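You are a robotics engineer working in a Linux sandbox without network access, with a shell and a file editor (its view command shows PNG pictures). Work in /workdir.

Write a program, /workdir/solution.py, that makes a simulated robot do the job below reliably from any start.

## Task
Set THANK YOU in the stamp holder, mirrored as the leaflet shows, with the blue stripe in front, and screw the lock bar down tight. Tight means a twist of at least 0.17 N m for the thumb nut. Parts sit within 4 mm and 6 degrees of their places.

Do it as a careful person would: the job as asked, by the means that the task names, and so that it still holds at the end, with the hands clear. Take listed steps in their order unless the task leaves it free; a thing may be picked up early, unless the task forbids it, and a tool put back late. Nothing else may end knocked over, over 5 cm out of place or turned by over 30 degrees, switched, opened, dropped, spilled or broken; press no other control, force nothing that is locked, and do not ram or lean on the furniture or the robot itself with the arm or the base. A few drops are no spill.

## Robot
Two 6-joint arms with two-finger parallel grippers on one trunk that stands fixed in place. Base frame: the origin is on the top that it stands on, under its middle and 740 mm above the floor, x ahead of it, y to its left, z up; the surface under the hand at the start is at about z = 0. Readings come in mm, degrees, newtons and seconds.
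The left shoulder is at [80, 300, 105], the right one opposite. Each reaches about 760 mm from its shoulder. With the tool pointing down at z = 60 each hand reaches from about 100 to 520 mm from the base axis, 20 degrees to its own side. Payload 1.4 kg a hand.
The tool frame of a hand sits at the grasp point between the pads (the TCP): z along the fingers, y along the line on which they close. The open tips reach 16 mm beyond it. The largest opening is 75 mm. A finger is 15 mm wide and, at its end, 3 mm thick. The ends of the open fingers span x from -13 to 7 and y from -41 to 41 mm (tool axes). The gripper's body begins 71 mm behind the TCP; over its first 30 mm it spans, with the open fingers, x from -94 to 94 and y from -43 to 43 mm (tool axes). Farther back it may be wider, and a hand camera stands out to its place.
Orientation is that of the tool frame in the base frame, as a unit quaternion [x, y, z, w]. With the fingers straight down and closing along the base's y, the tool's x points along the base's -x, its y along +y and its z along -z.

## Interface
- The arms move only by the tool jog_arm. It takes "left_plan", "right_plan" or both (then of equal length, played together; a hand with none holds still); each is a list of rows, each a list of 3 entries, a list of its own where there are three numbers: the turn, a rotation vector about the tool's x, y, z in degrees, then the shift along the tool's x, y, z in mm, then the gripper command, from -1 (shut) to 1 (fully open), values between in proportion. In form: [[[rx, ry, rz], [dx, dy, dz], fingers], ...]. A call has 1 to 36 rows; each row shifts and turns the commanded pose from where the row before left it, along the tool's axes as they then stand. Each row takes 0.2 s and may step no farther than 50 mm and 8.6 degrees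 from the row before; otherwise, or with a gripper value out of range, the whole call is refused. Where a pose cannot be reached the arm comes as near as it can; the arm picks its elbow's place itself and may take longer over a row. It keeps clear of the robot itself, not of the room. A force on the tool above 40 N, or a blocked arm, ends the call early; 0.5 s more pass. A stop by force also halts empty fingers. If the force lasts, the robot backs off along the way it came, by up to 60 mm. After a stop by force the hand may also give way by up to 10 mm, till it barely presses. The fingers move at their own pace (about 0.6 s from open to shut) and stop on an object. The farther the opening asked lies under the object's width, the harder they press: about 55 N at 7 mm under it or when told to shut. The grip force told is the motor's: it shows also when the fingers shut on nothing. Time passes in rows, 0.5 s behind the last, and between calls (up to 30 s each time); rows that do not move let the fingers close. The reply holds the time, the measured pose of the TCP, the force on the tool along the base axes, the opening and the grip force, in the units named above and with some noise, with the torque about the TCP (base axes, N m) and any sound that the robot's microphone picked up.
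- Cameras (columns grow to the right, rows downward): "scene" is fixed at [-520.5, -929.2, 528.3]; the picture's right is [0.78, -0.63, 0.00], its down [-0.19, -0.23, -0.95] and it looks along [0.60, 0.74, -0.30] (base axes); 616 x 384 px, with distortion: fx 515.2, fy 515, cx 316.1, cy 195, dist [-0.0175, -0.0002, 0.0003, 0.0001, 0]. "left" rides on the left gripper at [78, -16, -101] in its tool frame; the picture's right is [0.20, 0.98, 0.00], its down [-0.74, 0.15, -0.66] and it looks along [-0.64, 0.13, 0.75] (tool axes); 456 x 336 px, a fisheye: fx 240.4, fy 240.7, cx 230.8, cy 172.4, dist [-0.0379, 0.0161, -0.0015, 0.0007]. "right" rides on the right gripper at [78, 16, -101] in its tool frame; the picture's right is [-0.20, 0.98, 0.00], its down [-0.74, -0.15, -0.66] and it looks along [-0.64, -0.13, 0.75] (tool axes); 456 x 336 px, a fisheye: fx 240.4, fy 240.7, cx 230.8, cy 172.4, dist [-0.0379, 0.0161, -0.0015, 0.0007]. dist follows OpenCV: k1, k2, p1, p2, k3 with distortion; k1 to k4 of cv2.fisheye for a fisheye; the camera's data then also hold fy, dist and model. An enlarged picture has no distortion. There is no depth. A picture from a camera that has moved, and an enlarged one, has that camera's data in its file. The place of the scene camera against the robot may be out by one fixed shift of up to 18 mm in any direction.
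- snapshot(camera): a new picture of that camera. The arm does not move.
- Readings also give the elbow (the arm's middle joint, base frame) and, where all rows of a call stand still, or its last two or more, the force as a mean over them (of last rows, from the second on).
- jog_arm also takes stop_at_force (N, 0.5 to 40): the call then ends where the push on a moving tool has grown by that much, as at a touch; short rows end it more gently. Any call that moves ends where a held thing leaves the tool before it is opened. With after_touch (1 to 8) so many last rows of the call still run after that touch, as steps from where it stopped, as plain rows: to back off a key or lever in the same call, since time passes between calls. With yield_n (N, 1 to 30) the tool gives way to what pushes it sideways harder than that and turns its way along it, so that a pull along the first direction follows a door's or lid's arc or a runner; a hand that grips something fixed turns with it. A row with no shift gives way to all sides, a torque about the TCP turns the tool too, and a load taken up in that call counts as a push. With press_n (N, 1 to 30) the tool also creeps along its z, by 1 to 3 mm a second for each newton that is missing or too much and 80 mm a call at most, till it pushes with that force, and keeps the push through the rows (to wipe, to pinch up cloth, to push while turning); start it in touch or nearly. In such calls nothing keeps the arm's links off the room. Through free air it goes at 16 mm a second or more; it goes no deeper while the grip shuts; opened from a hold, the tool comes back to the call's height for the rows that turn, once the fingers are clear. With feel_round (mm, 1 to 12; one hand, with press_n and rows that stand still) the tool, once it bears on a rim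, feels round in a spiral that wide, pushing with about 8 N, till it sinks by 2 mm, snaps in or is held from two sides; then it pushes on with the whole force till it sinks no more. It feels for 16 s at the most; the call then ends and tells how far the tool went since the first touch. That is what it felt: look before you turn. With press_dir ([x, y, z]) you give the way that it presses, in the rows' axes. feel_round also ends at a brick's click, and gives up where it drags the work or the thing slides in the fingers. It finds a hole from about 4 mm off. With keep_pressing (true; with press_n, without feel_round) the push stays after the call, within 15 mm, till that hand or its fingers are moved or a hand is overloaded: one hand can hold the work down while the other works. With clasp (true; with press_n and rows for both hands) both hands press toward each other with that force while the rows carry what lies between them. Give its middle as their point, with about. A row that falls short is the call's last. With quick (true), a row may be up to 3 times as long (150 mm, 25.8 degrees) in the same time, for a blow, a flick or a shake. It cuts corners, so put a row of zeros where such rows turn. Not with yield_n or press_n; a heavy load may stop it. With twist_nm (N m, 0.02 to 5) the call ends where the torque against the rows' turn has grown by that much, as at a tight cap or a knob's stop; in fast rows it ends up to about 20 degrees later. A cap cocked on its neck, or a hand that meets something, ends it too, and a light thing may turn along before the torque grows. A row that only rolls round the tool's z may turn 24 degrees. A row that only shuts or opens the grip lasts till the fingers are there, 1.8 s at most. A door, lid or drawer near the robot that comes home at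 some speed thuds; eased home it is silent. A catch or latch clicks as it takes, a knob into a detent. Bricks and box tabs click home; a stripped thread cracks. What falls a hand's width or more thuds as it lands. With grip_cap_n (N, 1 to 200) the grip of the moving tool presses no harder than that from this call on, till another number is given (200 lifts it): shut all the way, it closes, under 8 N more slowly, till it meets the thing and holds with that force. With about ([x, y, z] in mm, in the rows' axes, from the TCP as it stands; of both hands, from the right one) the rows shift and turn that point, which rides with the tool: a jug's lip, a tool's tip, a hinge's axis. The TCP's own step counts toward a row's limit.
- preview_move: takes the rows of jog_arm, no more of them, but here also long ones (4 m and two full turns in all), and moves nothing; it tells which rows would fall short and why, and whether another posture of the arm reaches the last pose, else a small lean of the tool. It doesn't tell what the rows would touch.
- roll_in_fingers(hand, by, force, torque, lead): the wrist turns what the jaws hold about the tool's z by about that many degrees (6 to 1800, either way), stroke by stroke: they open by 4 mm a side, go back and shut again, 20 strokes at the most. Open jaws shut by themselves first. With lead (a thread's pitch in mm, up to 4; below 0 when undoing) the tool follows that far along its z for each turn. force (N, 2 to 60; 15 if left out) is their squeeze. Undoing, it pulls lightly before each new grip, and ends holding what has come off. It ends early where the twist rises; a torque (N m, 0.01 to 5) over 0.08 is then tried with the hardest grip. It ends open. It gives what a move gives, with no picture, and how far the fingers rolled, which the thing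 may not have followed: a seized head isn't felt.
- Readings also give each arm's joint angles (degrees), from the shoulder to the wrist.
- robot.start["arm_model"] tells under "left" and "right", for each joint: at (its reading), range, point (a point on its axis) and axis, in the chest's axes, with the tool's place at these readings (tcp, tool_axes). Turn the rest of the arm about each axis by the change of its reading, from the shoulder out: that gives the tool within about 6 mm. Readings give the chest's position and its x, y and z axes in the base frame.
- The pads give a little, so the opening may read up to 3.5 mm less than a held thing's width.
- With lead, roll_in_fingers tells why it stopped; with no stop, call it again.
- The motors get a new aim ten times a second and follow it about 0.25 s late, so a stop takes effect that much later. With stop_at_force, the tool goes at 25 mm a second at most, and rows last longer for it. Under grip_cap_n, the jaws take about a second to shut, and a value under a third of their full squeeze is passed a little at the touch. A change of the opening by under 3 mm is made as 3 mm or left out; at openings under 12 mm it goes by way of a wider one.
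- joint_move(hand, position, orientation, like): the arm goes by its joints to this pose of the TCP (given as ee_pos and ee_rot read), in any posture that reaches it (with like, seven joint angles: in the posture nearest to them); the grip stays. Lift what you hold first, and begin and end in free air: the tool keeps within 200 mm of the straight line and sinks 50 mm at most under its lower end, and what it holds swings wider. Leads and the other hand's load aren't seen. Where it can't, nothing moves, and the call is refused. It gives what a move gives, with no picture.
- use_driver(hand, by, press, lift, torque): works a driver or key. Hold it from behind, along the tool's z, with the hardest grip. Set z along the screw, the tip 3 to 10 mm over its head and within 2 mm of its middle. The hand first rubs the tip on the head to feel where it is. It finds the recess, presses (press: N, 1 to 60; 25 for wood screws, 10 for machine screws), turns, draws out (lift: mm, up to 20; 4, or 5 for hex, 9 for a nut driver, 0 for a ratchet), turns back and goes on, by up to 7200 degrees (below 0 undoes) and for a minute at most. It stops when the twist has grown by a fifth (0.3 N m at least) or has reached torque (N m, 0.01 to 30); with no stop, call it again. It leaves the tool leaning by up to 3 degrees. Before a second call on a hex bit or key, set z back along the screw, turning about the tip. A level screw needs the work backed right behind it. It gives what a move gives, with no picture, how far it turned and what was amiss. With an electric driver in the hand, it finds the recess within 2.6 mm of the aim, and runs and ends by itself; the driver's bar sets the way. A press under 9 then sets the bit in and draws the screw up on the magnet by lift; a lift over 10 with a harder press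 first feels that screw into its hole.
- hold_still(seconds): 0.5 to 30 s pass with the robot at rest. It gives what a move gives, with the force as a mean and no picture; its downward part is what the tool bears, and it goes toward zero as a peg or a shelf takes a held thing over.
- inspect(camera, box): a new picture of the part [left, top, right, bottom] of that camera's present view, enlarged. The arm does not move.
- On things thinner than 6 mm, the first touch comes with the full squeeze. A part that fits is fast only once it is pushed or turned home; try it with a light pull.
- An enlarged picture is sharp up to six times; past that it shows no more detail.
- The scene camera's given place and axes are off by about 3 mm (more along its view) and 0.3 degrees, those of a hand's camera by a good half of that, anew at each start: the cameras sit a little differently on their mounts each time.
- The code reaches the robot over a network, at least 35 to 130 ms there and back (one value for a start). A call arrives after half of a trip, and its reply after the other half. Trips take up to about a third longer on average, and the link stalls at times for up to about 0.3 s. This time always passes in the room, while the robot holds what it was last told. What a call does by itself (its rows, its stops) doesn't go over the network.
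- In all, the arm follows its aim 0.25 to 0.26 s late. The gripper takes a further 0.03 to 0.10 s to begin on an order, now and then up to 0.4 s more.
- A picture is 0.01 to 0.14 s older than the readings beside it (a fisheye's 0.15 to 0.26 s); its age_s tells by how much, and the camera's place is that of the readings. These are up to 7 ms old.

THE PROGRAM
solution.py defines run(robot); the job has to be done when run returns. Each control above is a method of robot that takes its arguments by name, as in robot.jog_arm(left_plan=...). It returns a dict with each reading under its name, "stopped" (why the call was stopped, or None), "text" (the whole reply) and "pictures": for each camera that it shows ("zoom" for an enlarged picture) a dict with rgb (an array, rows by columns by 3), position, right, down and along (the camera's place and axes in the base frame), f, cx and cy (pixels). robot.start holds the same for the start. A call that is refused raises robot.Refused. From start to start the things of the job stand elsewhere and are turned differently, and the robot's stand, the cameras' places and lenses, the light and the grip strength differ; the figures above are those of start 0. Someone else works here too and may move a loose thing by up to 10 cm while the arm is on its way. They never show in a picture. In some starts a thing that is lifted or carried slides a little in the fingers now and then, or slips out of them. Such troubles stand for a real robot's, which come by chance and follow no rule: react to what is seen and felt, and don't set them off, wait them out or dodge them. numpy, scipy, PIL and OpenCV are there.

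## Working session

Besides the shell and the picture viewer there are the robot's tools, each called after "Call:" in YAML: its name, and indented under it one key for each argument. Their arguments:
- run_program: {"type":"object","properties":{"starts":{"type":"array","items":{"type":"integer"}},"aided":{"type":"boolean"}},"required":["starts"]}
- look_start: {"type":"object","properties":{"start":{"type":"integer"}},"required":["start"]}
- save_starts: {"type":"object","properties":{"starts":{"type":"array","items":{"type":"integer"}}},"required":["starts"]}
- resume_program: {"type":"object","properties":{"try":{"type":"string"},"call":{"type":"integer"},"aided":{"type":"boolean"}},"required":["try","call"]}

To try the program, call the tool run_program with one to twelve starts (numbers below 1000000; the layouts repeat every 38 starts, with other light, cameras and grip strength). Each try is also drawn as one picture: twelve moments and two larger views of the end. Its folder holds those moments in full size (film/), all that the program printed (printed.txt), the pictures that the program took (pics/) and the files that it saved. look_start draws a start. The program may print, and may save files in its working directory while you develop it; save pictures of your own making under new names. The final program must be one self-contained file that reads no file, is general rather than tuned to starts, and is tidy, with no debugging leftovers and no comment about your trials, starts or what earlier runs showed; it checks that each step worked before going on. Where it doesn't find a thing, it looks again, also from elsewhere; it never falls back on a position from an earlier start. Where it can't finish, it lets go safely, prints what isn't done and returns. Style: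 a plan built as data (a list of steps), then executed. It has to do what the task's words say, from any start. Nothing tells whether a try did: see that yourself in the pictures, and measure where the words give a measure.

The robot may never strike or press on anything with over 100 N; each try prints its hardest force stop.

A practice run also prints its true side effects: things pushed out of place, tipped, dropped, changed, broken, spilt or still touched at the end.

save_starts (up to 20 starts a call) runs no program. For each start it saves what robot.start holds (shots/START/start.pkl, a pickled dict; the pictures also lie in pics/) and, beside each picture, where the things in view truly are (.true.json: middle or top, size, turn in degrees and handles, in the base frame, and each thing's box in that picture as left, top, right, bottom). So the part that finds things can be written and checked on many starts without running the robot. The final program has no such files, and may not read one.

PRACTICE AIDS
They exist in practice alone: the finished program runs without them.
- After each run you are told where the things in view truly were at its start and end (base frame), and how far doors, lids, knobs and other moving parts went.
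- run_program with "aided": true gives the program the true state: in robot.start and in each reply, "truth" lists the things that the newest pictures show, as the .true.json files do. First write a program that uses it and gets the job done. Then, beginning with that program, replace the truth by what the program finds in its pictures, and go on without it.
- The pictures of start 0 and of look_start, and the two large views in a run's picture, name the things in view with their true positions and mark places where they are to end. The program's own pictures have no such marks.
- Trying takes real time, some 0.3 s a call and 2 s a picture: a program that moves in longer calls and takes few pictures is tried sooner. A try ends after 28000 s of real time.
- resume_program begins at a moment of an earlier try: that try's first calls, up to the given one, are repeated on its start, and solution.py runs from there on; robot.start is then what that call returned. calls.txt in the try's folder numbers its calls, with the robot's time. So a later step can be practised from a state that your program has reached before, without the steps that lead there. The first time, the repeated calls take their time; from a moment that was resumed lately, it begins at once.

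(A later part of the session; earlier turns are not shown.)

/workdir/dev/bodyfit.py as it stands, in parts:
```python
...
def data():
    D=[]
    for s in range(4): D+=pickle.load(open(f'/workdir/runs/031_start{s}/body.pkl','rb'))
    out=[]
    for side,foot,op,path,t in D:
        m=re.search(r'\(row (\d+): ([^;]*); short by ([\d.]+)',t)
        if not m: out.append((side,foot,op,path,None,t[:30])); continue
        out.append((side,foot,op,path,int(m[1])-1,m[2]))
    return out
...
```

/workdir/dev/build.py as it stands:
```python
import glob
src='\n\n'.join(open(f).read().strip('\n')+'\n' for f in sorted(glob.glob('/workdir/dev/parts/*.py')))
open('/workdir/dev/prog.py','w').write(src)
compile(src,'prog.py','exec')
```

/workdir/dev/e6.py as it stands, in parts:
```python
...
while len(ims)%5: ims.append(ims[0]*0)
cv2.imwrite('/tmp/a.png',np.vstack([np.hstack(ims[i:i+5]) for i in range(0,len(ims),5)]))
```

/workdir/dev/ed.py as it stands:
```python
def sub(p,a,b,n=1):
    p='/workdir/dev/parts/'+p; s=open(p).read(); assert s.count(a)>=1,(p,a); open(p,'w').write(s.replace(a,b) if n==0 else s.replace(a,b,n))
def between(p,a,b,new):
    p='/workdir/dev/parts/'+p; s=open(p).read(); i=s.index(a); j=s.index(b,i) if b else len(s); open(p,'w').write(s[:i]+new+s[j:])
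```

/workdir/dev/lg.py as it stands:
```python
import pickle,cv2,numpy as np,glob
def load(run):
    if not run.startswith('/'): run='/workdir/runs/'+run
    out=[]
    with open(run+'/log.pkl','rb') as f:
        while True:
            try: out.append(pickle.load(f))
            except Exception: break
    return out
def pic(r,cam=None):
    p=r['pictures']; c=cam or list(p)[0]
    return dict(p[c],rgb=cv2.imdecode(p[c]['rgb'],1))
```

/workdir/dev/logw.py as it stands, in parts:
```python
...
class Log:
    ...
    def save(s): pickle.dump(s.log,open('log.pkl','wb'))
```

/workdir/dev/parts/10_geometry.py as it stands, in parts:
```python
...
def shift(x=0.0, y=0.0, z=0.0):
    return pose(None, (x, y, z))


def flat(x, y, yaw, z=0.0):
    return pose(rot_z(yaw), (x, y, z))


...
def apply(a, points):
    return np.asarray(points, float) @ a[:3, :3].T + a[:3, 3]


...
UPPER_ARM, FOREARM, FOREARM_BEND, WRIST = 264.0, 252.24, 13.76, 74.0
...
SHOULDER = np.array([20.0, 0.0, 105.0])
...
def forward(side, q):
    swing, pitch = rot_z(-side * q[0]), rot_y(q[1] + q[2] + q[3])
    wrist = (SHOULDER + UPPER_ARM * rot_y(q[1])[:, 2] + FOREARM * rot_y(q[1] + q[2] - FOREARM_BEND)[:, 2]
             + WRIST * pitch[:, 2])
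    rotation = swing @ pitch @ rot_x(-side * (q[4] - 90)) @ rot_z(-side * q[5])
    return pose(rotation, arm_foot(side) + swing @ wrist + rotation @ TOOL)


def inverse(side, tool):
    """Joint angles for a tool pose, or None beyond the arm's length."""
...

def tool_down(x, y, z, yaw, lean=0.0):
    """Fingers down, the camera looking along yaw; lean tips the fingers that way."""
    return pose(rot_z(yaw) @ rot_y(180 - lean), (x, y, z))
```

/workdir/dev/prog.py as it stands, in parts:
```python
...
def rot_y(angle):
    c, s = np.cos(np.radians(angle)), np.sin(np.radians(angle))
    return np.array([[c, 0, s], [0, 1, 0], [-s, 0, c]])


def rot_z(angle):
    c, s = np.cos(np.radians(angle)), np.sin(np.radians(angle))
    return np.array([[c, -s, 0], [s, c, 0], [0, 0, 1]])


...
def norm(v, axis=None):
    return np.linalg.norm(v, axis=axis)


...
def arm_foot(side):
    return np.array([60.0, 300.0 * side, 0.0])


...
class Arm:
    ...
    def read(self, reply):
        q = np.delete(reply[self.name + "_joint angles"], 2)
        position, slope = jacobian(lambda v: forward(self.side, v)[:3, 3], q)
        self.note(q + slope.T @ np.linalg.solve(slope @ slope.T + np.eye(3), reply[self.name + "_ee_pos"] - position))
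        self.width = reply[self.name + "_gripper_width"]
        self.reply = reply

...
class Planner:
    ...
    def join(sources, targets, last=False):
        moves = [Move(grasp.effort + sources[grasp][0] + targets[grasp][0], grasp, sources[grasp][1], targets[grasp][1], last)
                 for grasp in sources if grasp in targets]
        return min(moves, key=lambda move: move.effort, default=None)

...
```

```bash
cd /workdir/dev && cat > /tmp/t3.py <<'E'
import sys,pickle; sys.path.insert(0,'/workdir/dev')
import numpy as np, prog as P
np.set_printoptions(precision=1,suppress=True,linewidth=200)
from scipy.optimize import least_squares
T,side,op,lab,foot,Q=pickle.load(open('/tmp/S.pkl','rb'))
def cyl(p,r,h):
    a=np.hypot(p[...,0],p[...,1])-r; b=p[...,2]-h
    return np.hypot(np.maximum(a,0),np.maximum(b,0))+np.minimum(np.maximum(a,b),0)
def cap(p,a,b):
    d=b-a; t=np.clip(((p-a)*d).sum(-1)/(d*d).sum(-1),0,1)
    return np.linalg.norm(p-a-t[...,None]*d,axis=-1)
F=np.array([P.arm_foot(s) for s in side])
sw=np.array([P.rot_z(-s*q[0]) for s,q in zip(side,Q)])
sh=F+sw@P.SHOULDER
el=sh+np.einsum('nij,nj->ni',sw,np.array([P.UPPER_ARM*P.rot_y(q[1])[:,2] for q in Q]))
wr=el+np.einsum('nij,nj->ni',sw,np.array([P.FOREARM*P.rot_y(q[1]+q[2]-P.FOREARM_BEND)[:,2] for q in Q]))
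w2=T[:,:3,3]-T[:,:3,:3]@P.TOOL
fing0=np.array([[0,3,8,6],[-5,6,-12,12],[-15,10,-40,20.]])
body0=np.array([[-44,25,-95,35],[-75,0,-85,25],[0,25,-80,20],[-44,0,-140,35.]])
cam0=np.array([[78,16,-101,22],[40,8,-110,20.]])
x0=np.r_[45,45,0,-100,18, 50,105,35, fing0.ravel(),body0.ravel(),cam0.ravel(),35,35]
def dist(x):
    f=x[8:20].reshape(3,4); b=x[20:36].reshape(4,4); c=x[36:44].reshape(2,4)
    L=[];R=[]
    n=len(T); one=np.ones(n)
    for s in(-1,1):
        for a in f: L.append(np.c_[a[0]*one,s*(op/2+a[1]),a[2]*one]); R.append(a[3])
        for a in b: L.append(np.c_[a[0]*one,s*a[1]*one,a[2]*one]); R.append(a[3])
    for a in c: L.append(np.c_[a[0]*one,-side*a[1],a[2]*one]); R.append(a[3])
    L=np.stack(L,1); W=np.einsum('nij,nkj->nki',T[:,:3,:3],L)+T[:,None,:3,3]
    W=np.concatenate([W,w2[:,None],wr[:,None]],1); R=np.r_[R,x[44],x[45]]
    d=np.stack([cyl(W,x[0],x[1]),cap(W,np.array([x[2],0,60]),np.array([x[3],0,460]))-x[4],cyl(W-F[:,None],x[5],x[6]),cap(W,sh[:,None],el[:,None])-x[7]],-1)-R[:,None]
    d[:,-2:,3]=99
    return d
def res(x):
    d=dist(x).min((1,2)); return np.r_[np.where(lab,np.maximum(d+1,0),np.minimum(d-1,0)),(x-x0)*.05]
r=least_squares(res,x0,loss='soft_l1',f_scale=2,max_nfev=60); x=r.x
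print(x[:8]);print(x[8:44].reshape(-1,4),x[44:])
d=dist(x); e=d.min((1,2))
for f in(0,1):
    print(f,np.percentile(e[(foot==f)&(lab==1)],[1,5,25,50,75,95,99]),np.percentile(e[(foot==f)&(lab==0)],[1,5,25,50]))
k=np.unravel_index(d.reshape(len(d),-1).argmin(1),d.shape[1:])
for j in range(d.shape[1]): print(j,[int(((k[0]==j)&(k[1]==o)&(lab==1)).sum()) for o in range(4)],end='; ')
np.save('/tmp/x.npy',x)
E
time python /tmp/t3.py
```

```text
[  50.4   51.1   14.  -157.2   23.    60.4  118.5   45.4]
[[   1.8  -27.9    8.6    0.5]
 [   5.5  -15.   -19.    -0.1]
 [   2.2  -26.1  -28.9    7.9]
 [ -44.8   23.7  -82.    21. ]
 [ -73.    12.3  -76.7   30.7]
 [  -5.2   34.7  -78.1   11. ]
 [ -36.2    0.4 -134.1   31.3]
 [  85.7   19.6 -112.1   12.8]
 [  61.     8.3  -99.8    9.9]] [18.7 61.9]
0 [-13.9 -10.4  -5.3  -2.    1.6  25.9  37.4] [-9.5 -6.2 -0.8  2.4]
1 [-11.8  -9.2  -5.1  -2.1   1.3  19.3  41. ] [-8.2 -5.2 -0.5  2.6]
0 [58, 0, 12, 0]; 1 [12, 0, 5, 0]; 2 [10, 0, 2, 9]; 3 [1, 25, 0, 33]; 4 [17, 97, 1, 10]; 5 [0, 56, 8, 83]; 6 [0, 1, 0, 2]; 7 [60, 2, 15, 0]; 8 [13, 0, 6, 2]; 9 [13, 0, 2, 8]; 10 [0, 15, 1, 34]; 11 [10, 101, 3, 12]; 12 [0, 49, 7, 94]; 13 [0, 0, 0, 1]; 14 [11, 78, 26, 112]; 15 [0, 23, 16, 7]; 16 [0, 0, 0, 0]; 17 [0, 64, 0, 0]; 
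real	0m45.993s
user	0m46.653s
sys	0m4.859s
```

```bash
cd /workdir/dev && sed -i '/^r=least_squares/,$d' /tmp/t3.py && cp /tmp/t3.py /tmp/t3base.py && cat >> /tmp/t3.py <<'E'
x=np.load('/tmp/x.npy'); d=dist(x); e=d.min((1,2))
bad=np.where((lab==1)&(e>12))[0]
print(len(bad))
for i in bad[::4]: print(int(foot[i]),side[i],op[i],T[i,:3,3],'q',Q[i],'e%.0f'%e[i],np.unravel_index(d[i].argmin(),d[i].shape)[0],np.unravel_index(d[i].argmin(),d[i].shape)[1])
E
python /tmp/t3.py
```

```text
129
1 1 40 [204.5 288.4  33. ] q [ 57.2 -22.7 155.   58.  118.3 -69. ] e15 3 3
0 1 40 [ 66.6 123.1  33. ] q [108.   -9.9 137.4  54.5 121.6  44.5] e27 4 1
0 1 40 [ 76.2 123.3  33. ] q [105.2  -8.8 136.6  57.3  98.6 -58.7] e28 11 0
0 1 40 [-38.9 139.7  58. ] q [101.3 -10.5 131.9  62.8  80.9  64.9] e32 4 1
1 -1 40 [ 129.5 -228.1   33. ] q [ 80.   -0.5 139.6  71.9  96.3 -59.6] e26 12 3
0 -1 32 [ 75.9 129.4  33. ] q [104.3  35.4  89.5  54.2 120.  -91.6] e12 17 1
0 -1 40 [ 83.7 -71.4  33. ] q [109.4  -9.1 140.6  47.5 110.  -93. ] e24 4 0
0 -1 32 [ -4.5 -84.9 130. ] q [ 110.1  -10.5  111.8   82.2   80.6 -110.4] e25 5 1
0 1 32 [111.1 122.   90. ] q [100.6  -6.9 125.1  72.8 106.8 -55.9] e33 11 1
0 1 75 [ 77.4 110.6  58. ] q [105.8  -7.3 130.1  74.  126.9 116.6] e27 17 1
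1 1 40 [ 88.3 193.7  33. ] q [ 76.  -23.1 143.8  67.1  76.5 -71. ] e15 5 3
1 -1 40 [ 114.5 -210.3   33. ] q [  60.6   -7.4  137.6   78.9   77.1 -108.9] e32 10 3
0 -1 75 [-15.5 -93.7 130. ] q [113.9 -15.  115.4  71.9 108.5  67. ] e26 11 1
0 -1 32 [  40.2 -128.9  130. ] q [112.6  -9.2 114.4  82.5  96.5 -40.6] e27 4 1
0 -1 32 [  93.3 -111.   130. ] q [109.1  -9.  118.7  84.8 108.3 -80.2] e33 17 1
0 -1 75 [-51.8 -97.   90. ] q [117.6 -17.2 126.8  51.3  83.8 -17.5] e13 4 1
0 1 40 [ 4.4 44.8 90. ] q [ 91.3 -22.5 135.   37.   81.4  35.1] e16 7 1
0 1 75 [63.4 89.9 33. ] q [109.1 -10.1 137.7  53.3 100.  -85.2] e37 11 0
0 1 75 [127.2  69.6  21. ] q [ 56.2 -18.3 149.7  20.1  63.3  -3.3] e34 14 2
1 1 40 [170.9 428.8  21. ] q [-62.1 -32.9 152.5  43.   65.2 -53.3] e26 14 2
0 1 40 [-10.1 154.7  33. ] q [ 98.7  -5.7 134.2  63.5  60.5 -64.2] e36 17 1
0 -1 40 [ 15.7 -83.5  90. ] q [113.3 -13.9 124.8  65.6 119.8  83. ] e30 10 1
1 -1 75 [  85.8 -187.9   33. ] q [ 49.9   4.6 134.9  68.   77.5  22.5] e41 1 2
0 -1 40 [ 120.8 -126.6   33. ] q [ 96.7  -1.  133.7  59.  106.3 -53.6] e13 4 0
0 1 40 [-21.4 113.   90. ] q [116.8 -14.6 124.1  64.4  82.  -52.6] e41 10 1
0 1 32 [107.  144.7  33. ] q [100.   -0.6 134.2  71.7 129.9  99.6] e17 17 1
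1 1 40 [ 86.1 193.1  33. ] q [ 92.1  -0.8 135.3  72.1  87.  -61.5] e38 7 2
0 -1 40 [  59.5 -121.2   90. ] q [108.7 -10.  124.1  72.2  97.8 -51.3] e28 4 1
1 -1 40 [ 153.2 -146.    33. ] q [  93.6  -18.2  148.2   56.9  112.2 -102.1] e33 11 3
0 -1 40 [ 34.2 -49.3  90. ] q [112.4 -17.5 130.9  51.8 129.2  81.3] e18 12 1
0 -1 40 [  71.5 -102.5   33. ] q [107.3  -9.4 137.1  55.   99.6 -74.5] e32 4 0
1 -1 40 [  82.4 -182.1   33. ] q [ 74.2 -34.  148.2  58.8  97.2  46.1] e13 5 3
1 -1 75 [  57. -185.   33.] q [ 60.6   5.2 135.6  69.4  78.8  38.3] e39 1 2
```

```bash
cd /workdir/dev && cat > /tmp/t4.py <<'E'
exec(open('/tmp/t3base.py').read())
x=np.load('/tmp/x.npy'); d=dist(x); e=d.min((1,2))
cand=e>10
bad=cand&(lab==1); good=cand&(lab==0)
print(bad.sum(),good.sum())
# which feature separates?
def loc(p): return np.c_[p[:,0],p[:,1]*side,p[:,2]]
import cv2
im=np.full((900,1500,3),255,np.uint8)
feats=[(Q[:,0],Q[:,2]),(Q[:,1],Q[:,2]),(Q[:,0],Q[:,1]),(loc(wr)[:,0],loc(wr)[:,1]),(Q[:,4],Q[:,3]),(Q[:,5],Q[:,4])]
for k,(a,b) in enumerate(feats):
    ox,oy=k%3*500,k//3*450
    for m,c in((good,(0,160,0)),(bad,(0,0,255))):
        for u,v in zip(a[m],b[m]): cv2.circle(im,(int(ox+20+460*(u-a.min())/np.ptp(a)),int(oy+430-410*(v-b.min())/np.ptp(b))),3,c,-1)
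    cv2.putText(im,'%.0f..%.0f / %.0f..%.0f'%(a.min(),a.max(),b.min(),b.max()),(ox+10,oy+15),0,.5,(0,0,0))
cv2.imwrite('/tmp/a.png',im)
import re
D=[]
for s in range(4): D+=pickle.load(open(f'/workdir/runs/031_start{s}/body.pkl','rb'))
n=0
for sd,f,o,path,t in D:
    m=re.search(r'\(row (\d+): ([^;]*); short by ([\d.]+)',t)
    if m and int(m[1])>7 and any(np.allclose(path[int(m[1])-1],p) for p in T[bad]):
        n+=1
        if n%10==0: print(len(path),t[:230])
E
python /tmp/t4.py
```

```text
140 286
36 left hand would fall short: row 16, 17, 18, 19, 20, 21, 22, 23, 24, 25, 26, 27, 28, 29, 30, 31, 32, 33, 34, 35, 36 (row 16: the arm would meet the robot's body; short by 3.0 mm and 0.0 degrees; no clear posture reaches the last po
36 right hand would fall short: row 17, 18, 19, 20, 21, 22, 23, 24, 25, 26, 27, 28, 29, 30, 31, 32, 33, 34, 35, 36 (row 17: the arm would meet the robot's body; short by 6.0 mm and 0.0 degrees; no clear posture reaches the last pose 
36 right hand would fall short: row 26, 27, 28, 29, 30, 31, 32, 33, 34, 35, 36 (row 26: the arm would meet the robot's body; short by 8.0 mm and 0.0 degrees; no clear posture reaches the last pose from here; it does with the tool tur
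36 left hand would fall short: row 21, 22, 23, 24, 25, 26, 27, 28, 29, 30, 31, 32, 33, 34, 35, 36 (row 21: the arm would meet the robot's body; short by 6.0 mm and 0.0 degrees; no clear posture reaches the last pose from here)
36 right hand would fall short: row 22, 23, 24, 25, 26, 27, 28, 29, 30, 31, 32, 33, 34, 35, 36 (row 22: the arm would meet the robot's body; short by 4.0 mm and 0.0 degrees; no clear posture reaches the last pose from here)
36 right hand would fall short: row 18, 19, 20, 21, 22, 23, 24, 25, 26, 27, 28, 29, 30, 31, 32, 33, 34, 35, 36 (row 18: the arm would meet the robot's body; short by 8.0 mm and 0.0 degrees; no clear posture reaches the last pose from
36 left hand would fall short: row 23, 24, 25, 26, 27, 28, 29, 30, 31, 32, 33, 34, 35, 36 (row 23: the arm would meet the robot's body; short by 4.0 mm and 0.0 degrees; no clear posture reaches the last pose from here)
36 left hand would fall short: row 22, 23, 24, 25, 26, 27, 28, 29, 30, 31, 32, 33, 34, 35, 36 (row 22: the arm would meet the robot's body; short by 5.0 mm and 0.0 degrees; no clear posture reaches the last pose from here)
36 right hand would fall short: row 17, 18, 19, 20, 21, 22, 23, 24, 25, 26, 27, 28, 29, 30, 31, 32, 33, 34, 35, 36 (row 17: the arm would meet the robot's body; short by 6.0 mm and 0.0 degrees; no clear posture reaches the last pose 
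33 right hand would fall short: row 16, 17, 18, 19, 20, 21, 22, 23, 24, 25, 26, 27, 28, 29, 30, 31, 32, 33 (row 16: the arm would meet the robot's body; short by 3.0 mm and 0.0 degrees; no clear posture reaches the last pose from her
36 left hand would fall short: row 18, 19, 20, 21, 22, 23, 24, 25, 26, 27, 28, 29, 30, 31, 32, 33, 34, 35, 36 (row 18: the arm would meet the robot's body; short by 3.0 mm and 0.0 degrees; no clear posture reaches the last pose from 
36 right hand would fall short: row 18, 19, 20, 21, 22, 23, 24, 25, 26, 27, 28, 29, 30, 31, 32, 33, 34, 35, 36 (row 18: the arm would meet the robot's body; short by 7.0 mm and 0.0 degrees; no clear posture reaches the last pose from
36 right hand would fall short: row 8, 9, 10, 11, 12, 13, 14, 15, 16, 17, 18, 19, 20, 21, 22, 23, 24, 25, 26, 27, 28, 29, 30, 31, 32, 33, 34, 35, 36 (row 8: the arm would meet the robot's body; short by 5.0 mm and 0.0 degrees; no cle
36 right hand would fall short: row 22, 23, 24, 25, 26, 27, 28, 29, 30, 31, 32, 33, 34, 35, 36 (row 22: the arm would meet the robot's body; short by 5.0 mm and 0.0 degrees; no clear posture reaches the last pose from here)
```

View /tmp/a.png

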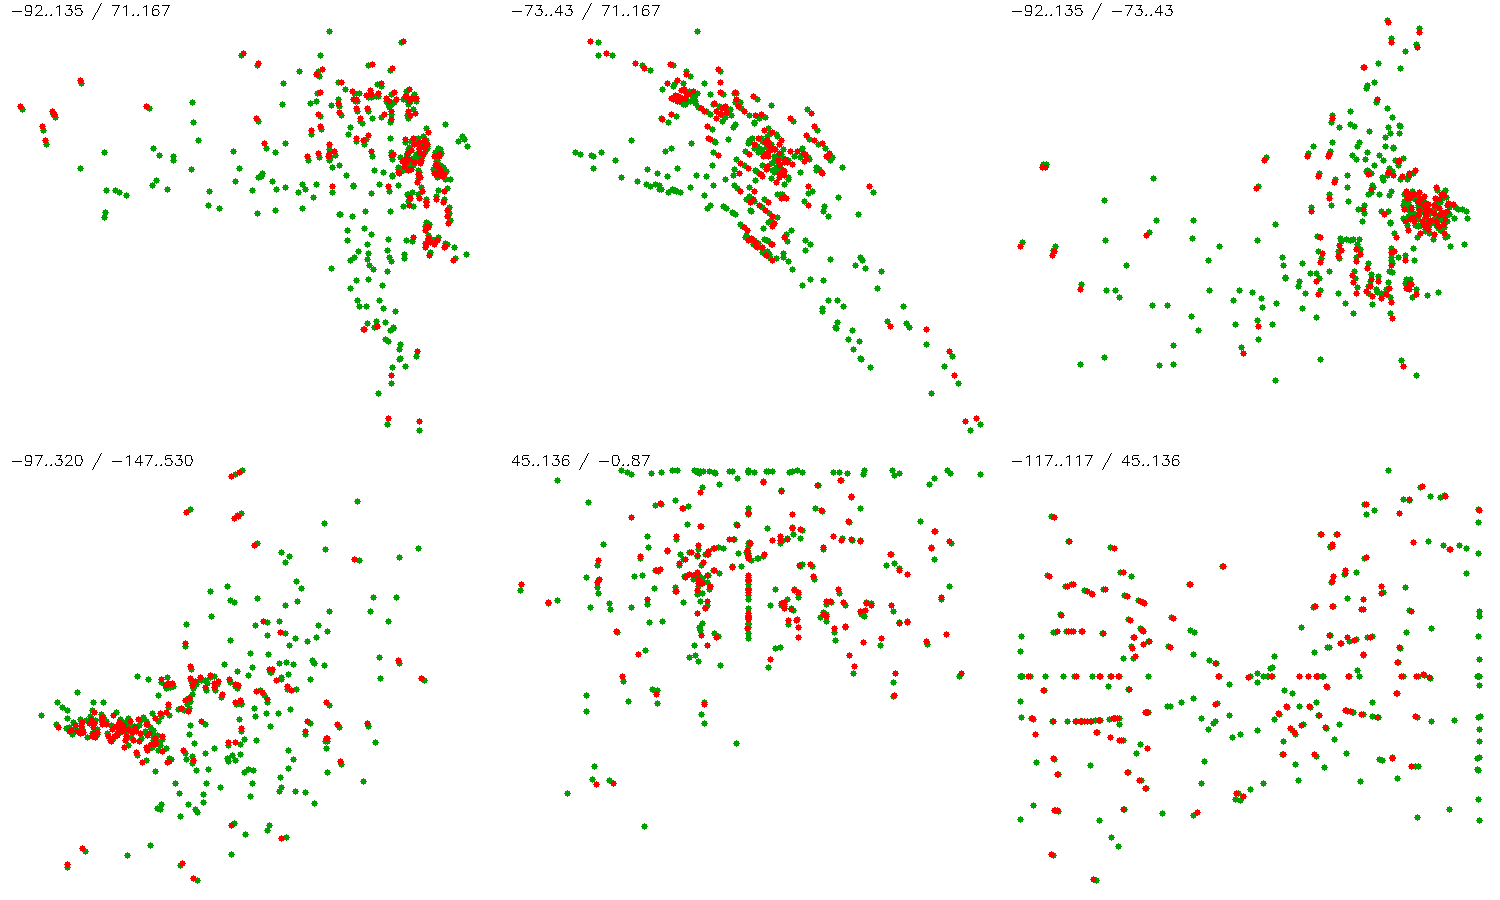

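```bash
cd /workdir/dev && cat > /tmp/t5.py <<'E'
exec(open('/tmp/t3base.py').read())
x0=np.array([50,51,14,-157,23,60,118,45, 2,8,5, 2,-29,9, -45,24,-82,21, -73,12,-77,30, -5,35,-78,11, -36,0,-134,31, 86,20,-112,13, 61,8,-100,10, 19,62.])
def dist(x):
    L=[];R=[]; one=np.ones(len(T))
    for s in(-1,1):
        for a in x[8:14].reshape(2,3): L.append(np.c_[a[0]*one,s*0*one,a[1]*one]); R.append(a[2])
        for a in x[14:30].reshape(4,4): L.append(np.c_[a[0]*one,s*a[1]*one,a[2]*one]); R.append(a[3])
    for a in x[30:38].reshape(2,4): L.append(np.c_[a[0]*one,-side*a[1],a[2]*one]); R.append(a[3])
    L=np.stack(L,1); W=np.einsum('nij,nkj->nki',T[:,:3,:3],L)+T[:,None,:3,3]
    W=np.concatenate([W,w2[:,None],wr[:,None]],1); R=np.r_[R,x[38],x[39]]
    d=np.stack([cyl(W,x[0],x[1]),cap(W,np.array([x[2],0,60]),np.array([x[3],0,460]))-x[4],cyl(W-F[:,None],x[5],x[6]),cap(W,sh[:,None],el[:,None])-x[7]],-1)-R[:,None]
    d[:,-2:,3]=99
    return d
keep=~((Q[:,0]>95)&(Q[:,2]>105))
def res(x):
    d=dist(x).min((1,2)); return np.r_[np.where(lab,np.maximum(d+1,0),np.minimum(d-1,0))*keep,(x-x0)*.05]
r=least_squares(res,x0,loss='soft_l1',f_scale=2,max_nfev=40); x=r.x
print(x[:8],x[8:14]);print(x[14:38].reshape(-1,4),x[38:])
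d=dist(x); e=d.min((1,2))
for f in(0,1):
    m=(foot==f)&keep
    print(f,np.percentile(e[m&(lab==1)],[1,5,25,50,75,90,95,99]),np.percentile(e[m&(lab==0)],[1,5,25,50]))
k=np.unravel_index(d.reshape(len(d),-1).argmin(1),d.shape[1:])
for j in range(d.shape[1]): print(j,[int(((k[0]==j)&(k[1]==o)&(lab==1)).sum()) for o in range(4)],end='; ')
print()
for i in np.where((lab==1)&(e>12)&keep)[0][::3]: print(int(foot[i]),side[i],op[i],T[i,:3,3],'q',Q[i],'e%.0f'%e[i],'w',wr[i],w2[i])
E
python /tmp/t5.py
```

```text
[  38.6   44.2   18.6 -151.3    8.    48.5  111.3   33.2] [ -1.7  13.   17.2  -1.7 -27.1  27.3]
[[ -40.8   16.7  -83.3   39.4]
 [ -71.1   12.5  -76.    42.3]
 [  -4.3   35.1  -78.6   22.5]
 [ -36.     0.  -134.    31. ]
 [  87.6   19.6 -118.5   24.6]
 [  68.8   14.1  -98.1   25.9]] [19.  67.6]
0 [-11.   -7.8  -4.2  -2.3   0.2   3.    5.5  21.9] [-7.1 -3.6  0.1  2.2]
1 [-11.9  -8.4  -4.8  -2.1   0.9  11.1  17.8  42.3] [-8.4 -4.8 -0.5  2.5]
0 [95, 1, 18, 0]; 1 [71, 2, 7, 23]; 2 [1, 26, 0, 34]; 3 [16, 91, 1, 12]; 4 [2, 63, 9, 85]; 5 [0, 0, 0, 0]; 6 [0, 0, 0, 0]; 7 [0, 0, 0, 0]; 8 [0, 16, 1, 34]; 9 [13, 98, 4, 13]; 10 [0, 53, 6, 97]; 11 [0, 0, 0, 0]; 12 [7, 71, 12, 98]; 13 [7, 31, 39, 20]; 14 [0, 0, 0, 0]; 15 [0, 50, 0, 0]; 
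1 1 40 [204.5 288.4  33. ] q [ 57.2 -22.7 155.   58.  118.3 -69. ] e15 w [135.7 182.7 227.9] [128.5 193.8 155.1]
1 1 40 [ 96.1 164.7  21. ] q [ 91.7 -41.2 155.2  51.  116.3  59. ] e17 w [ 57.3 205.7 258.6] [ 56.7 186.7 187.1]
1 -1 40 [ 129.5 -228.1   33. ] q [ 80.   -0.5 139.6  71.9  96.3 -59.6] e26 w [ 98.8 -80.2 223.1] [  92.2 -117.7  159.7]
0 -1 40 [ 88.7 -65.1  21. ] q [ 66.8 -22.1 152.1  19.9  60.  -27. ] e34 w [ 117.9 -164.8  238. ] [ 132.4 -130.7  174. ]
1 1 40 [ 60.9 185.   33. ] q [ 77.6 -10.3 138.6  68.5  68.8 -62.4] e34 w [103.5 102.6 260. ] [ 98.9 123.4 189.2]
1 1 40 [ 88.3 193.7  33. ] q [ 76.  -23.1 143.8  67.1  76.5 -71. ] e15 w [ 98.3 146.9 274.2] [ 95.8 156.7 200.9]
1 -1 40 [  69.  -185.4   58. ] q [ 56.  -25.3 141.9  69.7  82.2  51.2] e18 w [ 145.5 -173.1  287.8] [ 141.  -179.7  214.2]
0 -1 32 [-43.  179.9  33. ] q [91.4 36.7 84.  39.2 72.  72.5] e76 w [ 49.9 119.  243.3] [ 49.3 144.5 173.9]
1 -1 40 [  52.9 -185.2   33. ] q [ 81.6  -4.6 136.   72.9  96.4  76. ] e42 w [ 92.5 -80.1 251.3] [  88.  -110.1  183.8]
0 1 75 [127.2  69.6  21. ] q [ 56.2 -18.3 149.7  20.1  63.3  -3.3] e29 w [149.3 166.7 238.6] [169.  137.3 173.6]
1 1 40 [ 39.5 176.7  33. ] q [ 78.9 -33.5 149.1  64.4  90.   84.8] e12 w [ 83.3 181.2 273.4] [ 83.3 181.2 199.4]
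1 -1 75 [  85.8 -187.9   33. ] q [ 49.9   4.6 134.9  68.   77.5  22.5] e43 w [ 218.3 -111.8  220.7] [ 196.3 -137.9  155.1]
1 1 40 [117.7 387.7  33. ] q [-75.1 -22.1 144.7  69.   93.2  74.8] e13 w [101.  454.2 268.3] [ 97.2 439.8 195.8]
1 1 40 [ 86.1 193.1  33. ] q [ 92.1  -0.8 135.3  72.1  87.  -61.5] e39 w [ 51.4  66.9 240. ] [ 52.6 100.1 173.9]
0 -1 75 [  -4.1 -169.9   33. ] q [ 94.8   3.2 131.2  72.2  86.3  74.7] e26 w [ 38.9 -49.3 240.1] [ 41.7 -82.3 173.9]
1 -1 32 [ 107.8 -370.3   33. ] q [-79.6   1.4 138.6  69.   81.9  14.3] e13 w [ 101.6 -526.2  219.8] [  95.1 -491.   155.1]
1 -1 40 [  74.5 -180.9   21. ] q [ 74.1 -21.7 146.1  55.6  90.   25. ] e13 w [ 103.3 -147.6  261.4] [ 103.3 -147.6  187.4]
1 -1 40 [  82.4 -182.1   33. ] q [ 74.2 -34.  148.2  58.8  97.2  46.1] e12 w [  92.8 -184.   278. ] [  95.2 -175.4  204.5]
1 -1 75 [  57. -185.   33.] q [ 60.6   5.2 135.6  69.4  78.8  38.3] e44 w [180.6 -86.3 215.9] [ 162.2 -118.8  152. ]
```

```bash
cd /workdir/dev && cat > /tmp/t6.py <<'E'
exec(open('/tmp/t3base.py').read())
x0=np.array([40,20,18,-151,8,48,80,33, 13,17,-27,27, -41,17,-83,39, -71,12,-76,42, -4,35,-78,22, 88,20,-118,25, 69,14,-98,26, 67.,80,15])
Z=np.array([0,0,1.]);Y=np.array([0,1.,0])
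def dist(x):
    L=[];R=[]; one=np.ones(len(T))
    for a in x[8:12].reshape(2,2): L.append(np.c_[0*one,0*one,a[0]*one]); R.append(a[1])
    for s in(-1,1):
        for a in x[12:24].reshape(3,4): L.append(np.c_[a[0]*one,s*a[1]*one,a[2]*one]); R.append(a[3])
    for a in x[24:32].reshape(2,4): L.append(np.c_[a[0]*one,-side*a[1],a[2]*one]); R.append(a[3])
    L=np.stack(L,1); W=np.einsum('nij,nkj->nki',T[:,:3,:3],L)+T[:,None,:3,3]
    W=np.concatenate([W,wr[:,None]],1); R=np.r_[R,x[32]]; G=W-F[:,None]
    d=np.stack([cap(W,0*Z,x[1]*Z)-x[0],cap(W,np.array([x[2],0,60]),np.array([x[3],0,460]))-x[4],cap(G,0*Z,x[6]*Z)-x[5],cap(W,sh[:,None],el[:,None])-x[7],cap(G,-x[33]*Y,x[33]*Y)-x[34]],-1)-R[:,None]
    d[:,-1:,3]=99
    return d
keep=~((Q[:,0]>95)&(Q[:,2]>105))
def res(x):
    d=dist(x).min((1,2)); return np.r_[np.where(lab,np.maximum(d+1,0),np.minimum(d-1,0))*keep,(x-x0)*.05]
r=least_squares(res,x0,loss='soft_l1',f_scale=2,max_nfev=40); x=r.x
print(x[:8],x[8:12]);print(x[12:32].reshape(-1,4),x[32:])
d=dist(x); e=d.min((1,2))
for f in(0,1):
    m=(foot==f)&keep
    print(f,np.percentile(e[m&(lab==1)],[1,5,25,50,75,90,95,99]),np.percentile(e[m&(lab==0)],[1,5,25,50]))
print(np.percentile(e[~keep&(lab==1)],[5,25,50,75,95]))
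E
python /tmp/t6.py
```

```text
[  43.9   22.7   19.4 -153.8    7.1   43.   101.2   31.7] [ -0.8  16.8 -34.5  29.2]
[[ -40.6    7.6  -83.8   48.5]
 [ -68.2    9.7  -73.7   45.2]
 [  -5.8   31.2  -79.1   26.3]
 [  86.8   19.3 -116.7   25.7]
 [  74.3   16.8 -101.1   26.6]] [69.1 71.7 47.7]
0 [-11.2  -8.   -4.5  -2.2   0.6   3.9   5.5  13.6] [-7.  -3.8 -0.   2.5]
1 [-11.   -8.6  -4.5  -1.9   0.4   2.5   5.9  10. ] [-7.3 -4.7 -0.3  2.7]
[-8.8 -3.9  2.6 20.3 36.8]
```

```bash
cd /workdir/dev && python - <<'E'
from ed import *
sub('10_geometry.py','''def tool_down(x, y, z''','''# Balls (middle and radius) round the left hand and its camera, in the tool's axes.
HAND_BALLS = np.array([(0, 0, -1, 17), (0, 0, -34, 29), (-41, 0, -84, 53), (-68, 0, -74, 51), (-6, 31, -79, 26),
                       (-6, -31, -79, 26), (87, -19, -117, 26), (74, -17, -101, 27)])


def gap_to_robot(side, q):
    """About how far a hand is from the camera pole and from the base and the upper part of its own arm."""
    tool, foot, swing = forward(side, q), arm_foot(side), rot_z(-side * q[0])
    shoulder = foot + swing @ SHOULDER
    elbow = shoulder + UPPER_ARM * swing @ rot_y(q[1])[:, 2]
    wrist = elbow + FOREARM * swing @ rot_y(q[1] + q[2] - FOREARM_BEND)[:, 2]
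    balls = np.vstack([apply(tool, HAND_BALLS[:, :3] * (1, side, 1)), wrist])
    starts = np.array([(0, 0, 0), (19, 0, 60), foot, foot - (0, 72, 0), shoulder])
    rods = np.array([(0, 0, 23), (-173, 0, 400), (0, 0, 101), (0, 144, 0), elbow - shoulder])
    offsets = balls[:, None] - starts
    along = np.clip((offsets * rods).sum(2) / (rods * rods).sum(1), 0, 1)
    return (norm(offsets - along[..., None] * rods, 2) - (44, 7, 43, 48, 32) - np.r_[HAND_BALLS[:, 3], 69][:, None]).min()


def tool_down(x, y, z''')
E
python build.py && cat > /tmp/t7.py <<'E'
exec(open('/tmp/t3base.py').read())
e=np.array([P.gap_to_robot(s,q) for s,q in zip(side,Q)]); keep=~((Q[:,0]>95)&(Q[:,2]>105))
print(np.percentile(e[keep&(lab==1)],[1,5,25,50,75,90,95,99]),np.percentile(e[keep&(lab==0)],[1,5,25,50]))
import json,glob
def best(x,y,yaw,turns,h,leans):
    b=(-99,)
    for sd in(1,-1):
        for t in turns:
            for l in leans:
                tool=P.flat(x,y,yaw)@P.tool_down(0,0,h,t,l)@P.PAD
                qs=[P.inverse(sd,P.shift(z=z)@tool) for z in(0,25)]
                if min(map(P.joint_room,qs))<3: continue
                g=min(P.gap_to_robot(sd,q) for q in qs)
                b=max(b,(min(g,60)-abs(l)*.01,sd,t,l,qs[0].round()),key=lambda v:v[0])
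    return b
for s in range(38):
    TT={}
    for f in glob.glob(f'/workdir/shots/{s}/pics/*.true.json'):
        d=json.load(open(f)); d=d if isinstance(d,list) else d.get('things',d)
        for t in d:
            if 'centre' in t and any(w in t['name'] for w in ('block','nut')): TT[(t['name'],tuple(t['centre']))]=t
    for (n,c),t in TT.items():
        if n[7:9] in('v ','e ','l '): continue
        a=(range(0,360,30),11.5) if 'nut' in n else ((0,90,180,270),23)
        b=best(*c[:2],t['yaw'],*a,P.LEANS)
        if b[0]<35: print(s,n,c,t['yaw'],b,best(*c[:2],t['yaw'],*a,range(-40,51,10))[:4])
E
python /tmp/t7.py
```

```text
[-12.1  -8.9  -4.6  -1.6   0.9   3.6   6.3  11.4] [-8.4 -5.   0.1  3.1]
0 thumb nut (62.0, -64.0, 7.0) 60.0 (np.float64(29.99043503942767), 1, 270, -20, array([78., 42., 77., 75., 75., 46.])) (np.float64(36.795925772447205), -1, 90, 50)
6 thumb nut (25.0, -79.0, 7.0) 39.0 (np.float64(23.027707378322734), 1, 300, -20, array([82., 40., 80., 70., 73., 59.])) (np.float64(28.132656076896474), -1, 30, 40)
8 heart block (78.0, -23.0, 17.0) 135.0 (np.float64(22.741005831647872), 1, 180, -20, array([77., 38., 81., 78., 79., 31.])) (np.float64(28.48096647850123), -1, 0, 50)
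18 letter h block (134.0, 294.0, 17.0) 32.0 (np.float64(1.2824991524791287), 1, 0, -20, array([-16., -11., 143.,  67.,  85.,  15.])) (59.6, -1, 90, 40)
26 letter n block (78.0, 49.0, 17.0) 104.0 (np.float64(33.60443792008016), 1, 270, -20, array([ 63.,   4., 128.,  52.,  71.,  76.])) (np.float64(39.86796264155414), 1, 90, 50)
```

```bash
cd /workdir/runs && for s in 13 47 5 7; do echo "== $s"; python - <<E
import re
L=open('030_start$s/out.txt').read().split('===== tighten')[1:]
for part in L:
    tw=re.findall(r'twist tz (\S+) lead (\S+) grip (\S+)',part)
    st=re.findall(r'stroke (.*)',part); print(st[0].replace('np.float64','')[:70])
    lo=[t for t in tw if float(t[2])<40]; hi=[t for t in tw if float(t[2])>=40]
    print(' light tz  ',' '.join('%3d'%(100*float(t[0])) for t in lo))
    print(' light lead',' '.join('%3d'%(10*float(t[1])) for t in lo))
    print(' hard tz   ',' '.join('%3d'%(100*float(t[0])) for t in hi), 'grip',hi[0][2] if hi else '')
    print(' hard lead ',' '.join('%3d'%(10*float(t[1])) for t in hi))
    y=[l for l in part.split('\n') if l.startswith('         TRUE')]
    print(' true',' '.join('/'.join(re.findall(r'(\d+ y-?\d+)',l)).replace(' y',':') for l in y))
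E
done; grep -n "left the tool\|RECOVER\|tighten" 030_start21/out.txt | head -20
```

```text
== 13
right ((206.7016694440236), (11.70166944402358))
 light tz     4   2   9   1   8   2   2   6   7   6   6  21  17
 light lead  14  15  15  14  11  15  14  14  11   9  15  20  18
 hard tz     35  45  52  56  49  48  31  33  20  25  39  52  57  49  42 grip 50
 hard lead   31  40  40  41  40  38  28  25  19  21  31  38  43  39  36
 true 42:-124/36:14 42:-124/36:11 42:-124/36:8 42:-124/36:5 42:-124/36:4 42:-124/36:3 42:-124/36:2 42:-124/36:2 42:-124/36:2 42:-124/36:2 42:-124/36:1 42:-124/36:0 42:-124/36:-1 42:-124/36:-2 42:-124/36:-3
left ((167.1028175470237), (-27.897182452976296))
 light tz     4   4   3   3   5   6   7   4   4   9   4  11  11
 light lead -13 -13 -15 -15 -15 -13 -16 -14 -15 -15 -13 -15 -18
 hard tz     39  36  30  24  20  26  46  55  54  52  45  33  33  24  20 grip 50
 hard lead  -34 -31 -25 -21 -20 -23 -34 -37 -42 -41 -34 -32 -28 -23 -18
 true 36:-138/36:-3 36:-139/36:-3 36:-139/36:-3 36:-140/36:-3 36:-140/36:-3 36:-140/36:-3 36:-141/36:-3 36:-143/36:-3 36:-145/36:-3 36:-147/36:-3 36:-148/36:-3 36:-149/36:-3 36:-150/36:-3 36:-150/36:-3 36:-150/36:-3
== 47
left ((151.45204446487526), (-23.547955535124757))
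 light tz     6   4   2   6   3   7   7   5   3   5   9   6  12   8  11
 light lead -10 -14 -15 -14 -13 -15 -14 -13 -14 -12 -16 -11 -12 -16 -18
 hard tz     34  35  46  51  50  53  48  42  37  28  14  21  44  52  59 grip 55
 hard lead  -30 -30 -32 -41 -41 -44 -39 -35 -29 -28 -18 -22 -35 -40 -45
 true 36:-165/42:-177 36:-168/42:-177 36:-170/42:-177 36:-172/42:-177 36:-176/42:-177 36:-178/42:-177 36:-179/42:-177 36:180/42:-177 36:179/42:-177 36:179/42:-177 36:179/42:-177 36:179/42:-177 36:178/42:-177 36:177/42:-177 36:176/42:-177
left ((167.25778092177939), (-27.742219078220614))
 light tz     9   7   4   6   6   5   9   6   6   4   4  31  23
 light lead -14 -15 -13 -14 -14 -11 -12 -12 -13 -12 -14 -28 -24
 hard tz     20  16  22  44  44  51  56  56  48  42  40  28  20  23  39 grip 55
 hard lead  -20 -14 -21 -31 -36 -41 -39 -38 -33 -33 -30 -22 -16 -16 -28
 true 36:176/36:171 36:176/36:171 36:176/36:171 36:176/36:169 36:176/36:167 36:176/36:164 36:176/36:161 36:176/36:160 36:176/36:158 36:176/36:157 36:176/36:156 36:176/36:156 36:176/36:156 36:176/36:156 36:176/36:155
== 5
right ((204.52095571901927), (14.52095571901927))
 light tz     7   6   7   3   5   7   3   4   6   6   3  16  25  20
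 light lead  11  13  16  13  12  15  12  11  10  14  13  21  21  20
 hard tz     20  18  34  48  51  56  57  57  51  42  38  31  19  27  49 grip 55
 hard lead   21  20  28  35  39  42  44  43  41  36  29  24  15  22  36
 true 36:-118/42:-116 36:-119/42:-116 36:-119/42:-116 36:-122/42:-116 36:-124/42:-116 36:-127/42:-116 36:-130/42:-116 36:-132/42:-116 36:-133/42:-116 36:-134/42:-116 36:-135/42:-116 36:-135/42:-116 36:-135/42:-116 36:-135/42:-116 36:-136/42:-116
left ((167.27325920749092), (-27.726740792509077))
 light tz     3   5   6   4   7   4   3   9   8   2   4  28  32
 light lead -12 -10 -12 -13 -12 -11 -11 -12 -11 -12  -8 -27 -23
 hard tz     17  17  30  38  49  55  53  56  49  41  37  31  16  23  41 grip 56
 hard lead  -22 -17 -25 -33 -35 -38 -41 -46 -37 -37 -30 -22 -19 -21 -30
 true 36:-135/36:-127 36:-135/36:-127 36:-135/36:-127 36:-135/36:-129 36:-135/36:-132 36:-135/36:-135 36:-135/36:-138 36:-135/36:-140 36:-135/36:-141 36:-135/36:-142 36:-135/36:-143 36:-135/36:-143 36:-135/36:-143 36:-135/36:-143 36:-135/36:-144
== 7
right ((206.61379828392515), (21.61379828392515))
 light tz     3   8   4   6   4   8   6   3   7   2   5  16  18  20
 light lead  16  15  14  14  14  13  13  17  17  14  16  20  20  21
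 hard tz     38  33  22  26  31  45  53  56  59  54  51  42  35  30  19 grip 52
 hard lead   33  30  22  18  25  34  38  40  43  39  36  33  30  22  17
 true 42:104/36:-5 42:104/36:-6 42:104/36:-6 42:104/36:-7 42:104/36:-7 42:104/36:-8 42:104/36:-11 42:104/36:-14 42:104/36:-16 42:104/36:-18 42:104/36:-19 42:104/36:-20 42:104/36:-21 42:104/36:-21 42:104/36:-22
left ((173.1574504709736), (-26.842549529026407))
 light tz     6   4   7   4   7   8   7   7   5   5  20  25  28
 light lead -11 -14 -12 -10 -13 -11 -13 -11 -13 -13 -24 -23 -24
 hard tz     20  25  39  47  47  56  57  52  45  42  28  25  21  31  49 grip 52
 hard lead  -18 -24 -35 -36 -38 -43 -43 -41 -38 -35 -26 -24 -19 -28 -39
 true 36:90/36:-22 36:90/36:-22 36:88/36:-22 36:85/36:-22 36:83/36:-22 36:81/36:-22 36:78/36:-22 36:77/36:-22 36:75/36:-22 36:74/36:-22 36:74/36:-22 36:73/36:-22 36:73/36:-22 36:73/36:-22 36:72/36:-22
145: 333  448 RECOVER
263: 606  989 ===== tighten the right nut
286:   #710 jog_arm: stopped in row 16 (right hand): the held thing left the tool; the commanded pose is now the measured one
287:tighten the right nut: stopped in row 16 (right hand): the held thing left the tool; the commanded pose is now the measured one
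288: 710 1313 RECOVER
293:   #729 jog_arm: stopped in row 16 (right hand): the held thing left the tool; the commanded pose is now the measured one
294:tighten the right nut: stopped in row 16 (right hand): the held thing left the tool; the commanded pose is now the measured one
295: 729 1362 RECOVER
299:   #742 jog_arm: stopped in row 17 (right hand): the held thing left the tool; the commanded pose is now the measured one
300:tighten the right nut: stopped in row 17 (right hand): the held thing left the tool; the commanded pose is now the measured one
301: 742 1388 RECOVER
305:   #755 jog_arm: stopped in row 12 (right hand): the held thing left the tool; the commanded pose is now the measured one
306:tighten the right nut: stopped in row 12 (right hand): the held thing left the tool; the commanded pose is now the measured one
307: 755 1414 RECOVER
308: 760 1421 ===== tighten the left nut
```

```bash
cd /workdir/runs && awk '/===== set Y/,/===== set the left heart/' 030_start3/out.txt | cut -c1-150 | grep -v "  holder\|  load" | head -60; python - <<'E'
import sys; sys.path.insert(0,'/workdir/dev')
import lg
for s in (13,47,5,7,3,6,10,21):
    L=lg.load('030_start%d'%s); o=[]
    for i,(n,k,r,_) in enumerate(L):
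        for t in r.get('truth') or []:
            if 'holder' in t['name']:
                v=(*t['centre'][:2],t['yaw'])
                if not o or max(abs(a-b) for a,b in zip(v,o[-1][1]))>1.5: o.append((i,v))
    print(s,len(L),o)
E
```

```text
 274  425 ===== set Y
 274  425 move Y right turn 180 lean 10 (150 55 150) -> (286 92 -90) effort 0.1 last
 283  440   measure 0.66 1.00 s1.8 [ 0.3  1.1 -0.3 -2.6 -0.2  0.2]
 287  453  took w23.0 [-0.1 -0.  -0.  -0.3 -0.  -0.2]
 294  465   at [  0.3   0.4   0.1  15.7 -18.7  53.3]
 297  472   at [ -0.2  -0.7   0.   19.4 -20.2  24.8]
 299  481   at [  0.3   0.1  -0.1  17.2 -21.1  11.7]
 303  484  check 0.68 0.81 s0.0 [-0.3  0.4 -0.  -0.  -0.3 -0.2] OK 17.5 TRUE y[18 -22 29 y0 t0]
 303  484 ===== set O
 303  484 move O left turn 0 lean -10 (229 249 -6) -> (286 112 -90) effort 0.5 last
 311  497   measure 0.00 1.00 s0.0 [ 0.  -0.1 -0.1 -0.7  0.  -0.2]
set O: it is not there any more
 311  497 RECOVER
 313  500 move O left turn 0 lean 10 (228 250 -7) -> (286 112 -90) effort 1.2 last
 318  504 NOT THERE O
 318  504 move O left turn 0 lean -20 (182 279 -2) -> (286 112 -90) effort 1.4 last
 324  510   measure 0.57 1.00 s0.7 [-0.1 -0.1 -0.  -0.1 -0.8  0.7]
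 326  518  took w23.0 [-0.   0.2 -0.  -0.7 -0.  -0.1]
 333  528   at [ -0.4  -0.    0.   -6.6 -21.8  52.1]
 336  535   at [  0.2  -0.4   0.1  -5.3 -18.3  29.4]
 338  544   at [  0.2   0.9  -0.4  -6.5 -21.3  16. ]
 339  549   at [  0.1  -0.1   0.1  -5.9 -20.3  48.9]
 342  552   at [ -0.    0.    0.3  -7.4 -19.6  49.8]
 346  558   at [ -0.2   0.2  -0.2  -5.5 -20.9  26.2]
 348  567   at [  0.5   0.7  -0.3  -4.5 -21.5  15.8]
 349  572   at [  0.   -0.3   0.1  -3.8 -19.2  48.4]
 352  574   at [ -0.1   0.    0.3  -6.  -19.5  49. ]
 355  580   at [ -0.2   0.1   0.1  -5.2 -18.9  25.7]
 357  589   at [  0.4   0.3  -0.3  -3.4 -21.4  11.5]
 361  592  check 0.52 1.00 s0.0 [-0.6 -0.6 -0.8 -0.9 -0.3  1. ] OK -4.4 TRUE o[-4 -22 29 y-1 t0]
 361  592 ===== set U
 361  592 move U left turn 0 lean 10 (361 -66 -93) -> (286 132 -90) effort 0.1 last
 368  600   measure 0.61 1.00 s2.3 [-0.3 -1.3  0.2  1.4 -0.3  0. ]
 372  615  took w23.0 [ 0.  -0.2 -0.  -0.   0.   1.1]
 378  624   at [ -0.   -0.1   0.2 -28.7 -19.1  53.3]
 381  630   at [ -0.3   0.2   0.  -28.  -18.5  27.5]
 383  640   at [  0.4   0.2  -0.1 -23.3 -21.3  12.1]
 387  643  check 0.60 0.62 s0.0 [-0.3 -0.5 -0.1 -0.4  0.7 -0.4] OK -24.2 TRUE u[-24 -22 29 y0 t0]
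 387  643 ===== set the right heart
 387  643 move heart left turn 0 lean 10 (275 -14 6) -> (286 67 -90) effort 0.0 last
 393  651   measure 0.58 1.00 s1.6 [-0.2 -0.9 -0.3  1.1  0.4 -0.1]
 395  659  took w23.0 [-0.  -0.1 -0.1 -0.4 -0.  -0.3]
 402  670   at [  0.1   0.1  -0.1  41.1 -20.3  53.2]
 405  677   at [  1.3  -1.3   0.   42.4 -18.5  44.6]
 406  682   at [  0.1  -0.   -0.   42.4 -19.8  49.1]
 410  685   at [ -0.2   0.1  -0.1  42.6 -20.6  49.8]
 414  691   at [  1.4  -0.4   0.   40.3 -18.1  44.8]
 415  696   at [  0.1   0.3  -0.   39.6 -21.2  49.1]
 418  699   at [  0.2   0.2   0.1  39.6 -20.6  50.5]
 422  705   at [  0.9  -0.7  -0.   42.1 -19.1  44.7]
 423  710   at [  0.2   0.2  -0.   40.1 -21.   49.1]
 427  714   at [  0.1   0.2  -0.2  41.5 -21.1  50.1]
 430  719   at [  1.   -0.8   0.1  41.5 -19.   44.8]
 431  724   at [ -0.    0.2  -0.1  41.2 -21.   47.8]
set the right heart: it does not go in
 431  724 RECOVER
 439  739   at [234.1  -0.5   0.2]
 442  745 move heart left turn 0 lean 10 (234 -0 -0) -> (286 67 -90) effort 0.0 last
 448  750   measure 0.55 1.00 s1.4 [ 0.1 -0.8  0.1  0.7  0.1  0. ]
 450  758  took w23.0 [ 0.2  0.1 -0.  -0.   0.1 -0.3]
13 1340 [(0, (352.0, 47.0, -84.0))]
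47 793 [(0, (261.0, 19.0, -97.0))]
5 1211 [(0, (336.0, 10.0, -90.0))]
7 966 [(0, (339.0, -2.0, -97.0))]
3 1037 [(0, (309.0, 106.0, -90.0))]
6 1327 [(0, (258.0, 47.0, -89.0)), (1249, (256.0, 47.0, -90.0))]
10 887 [(0, (333.0, -20.0, -87.0))]
21 927 [(0, (286.0, -40.0, -90.0))]
```

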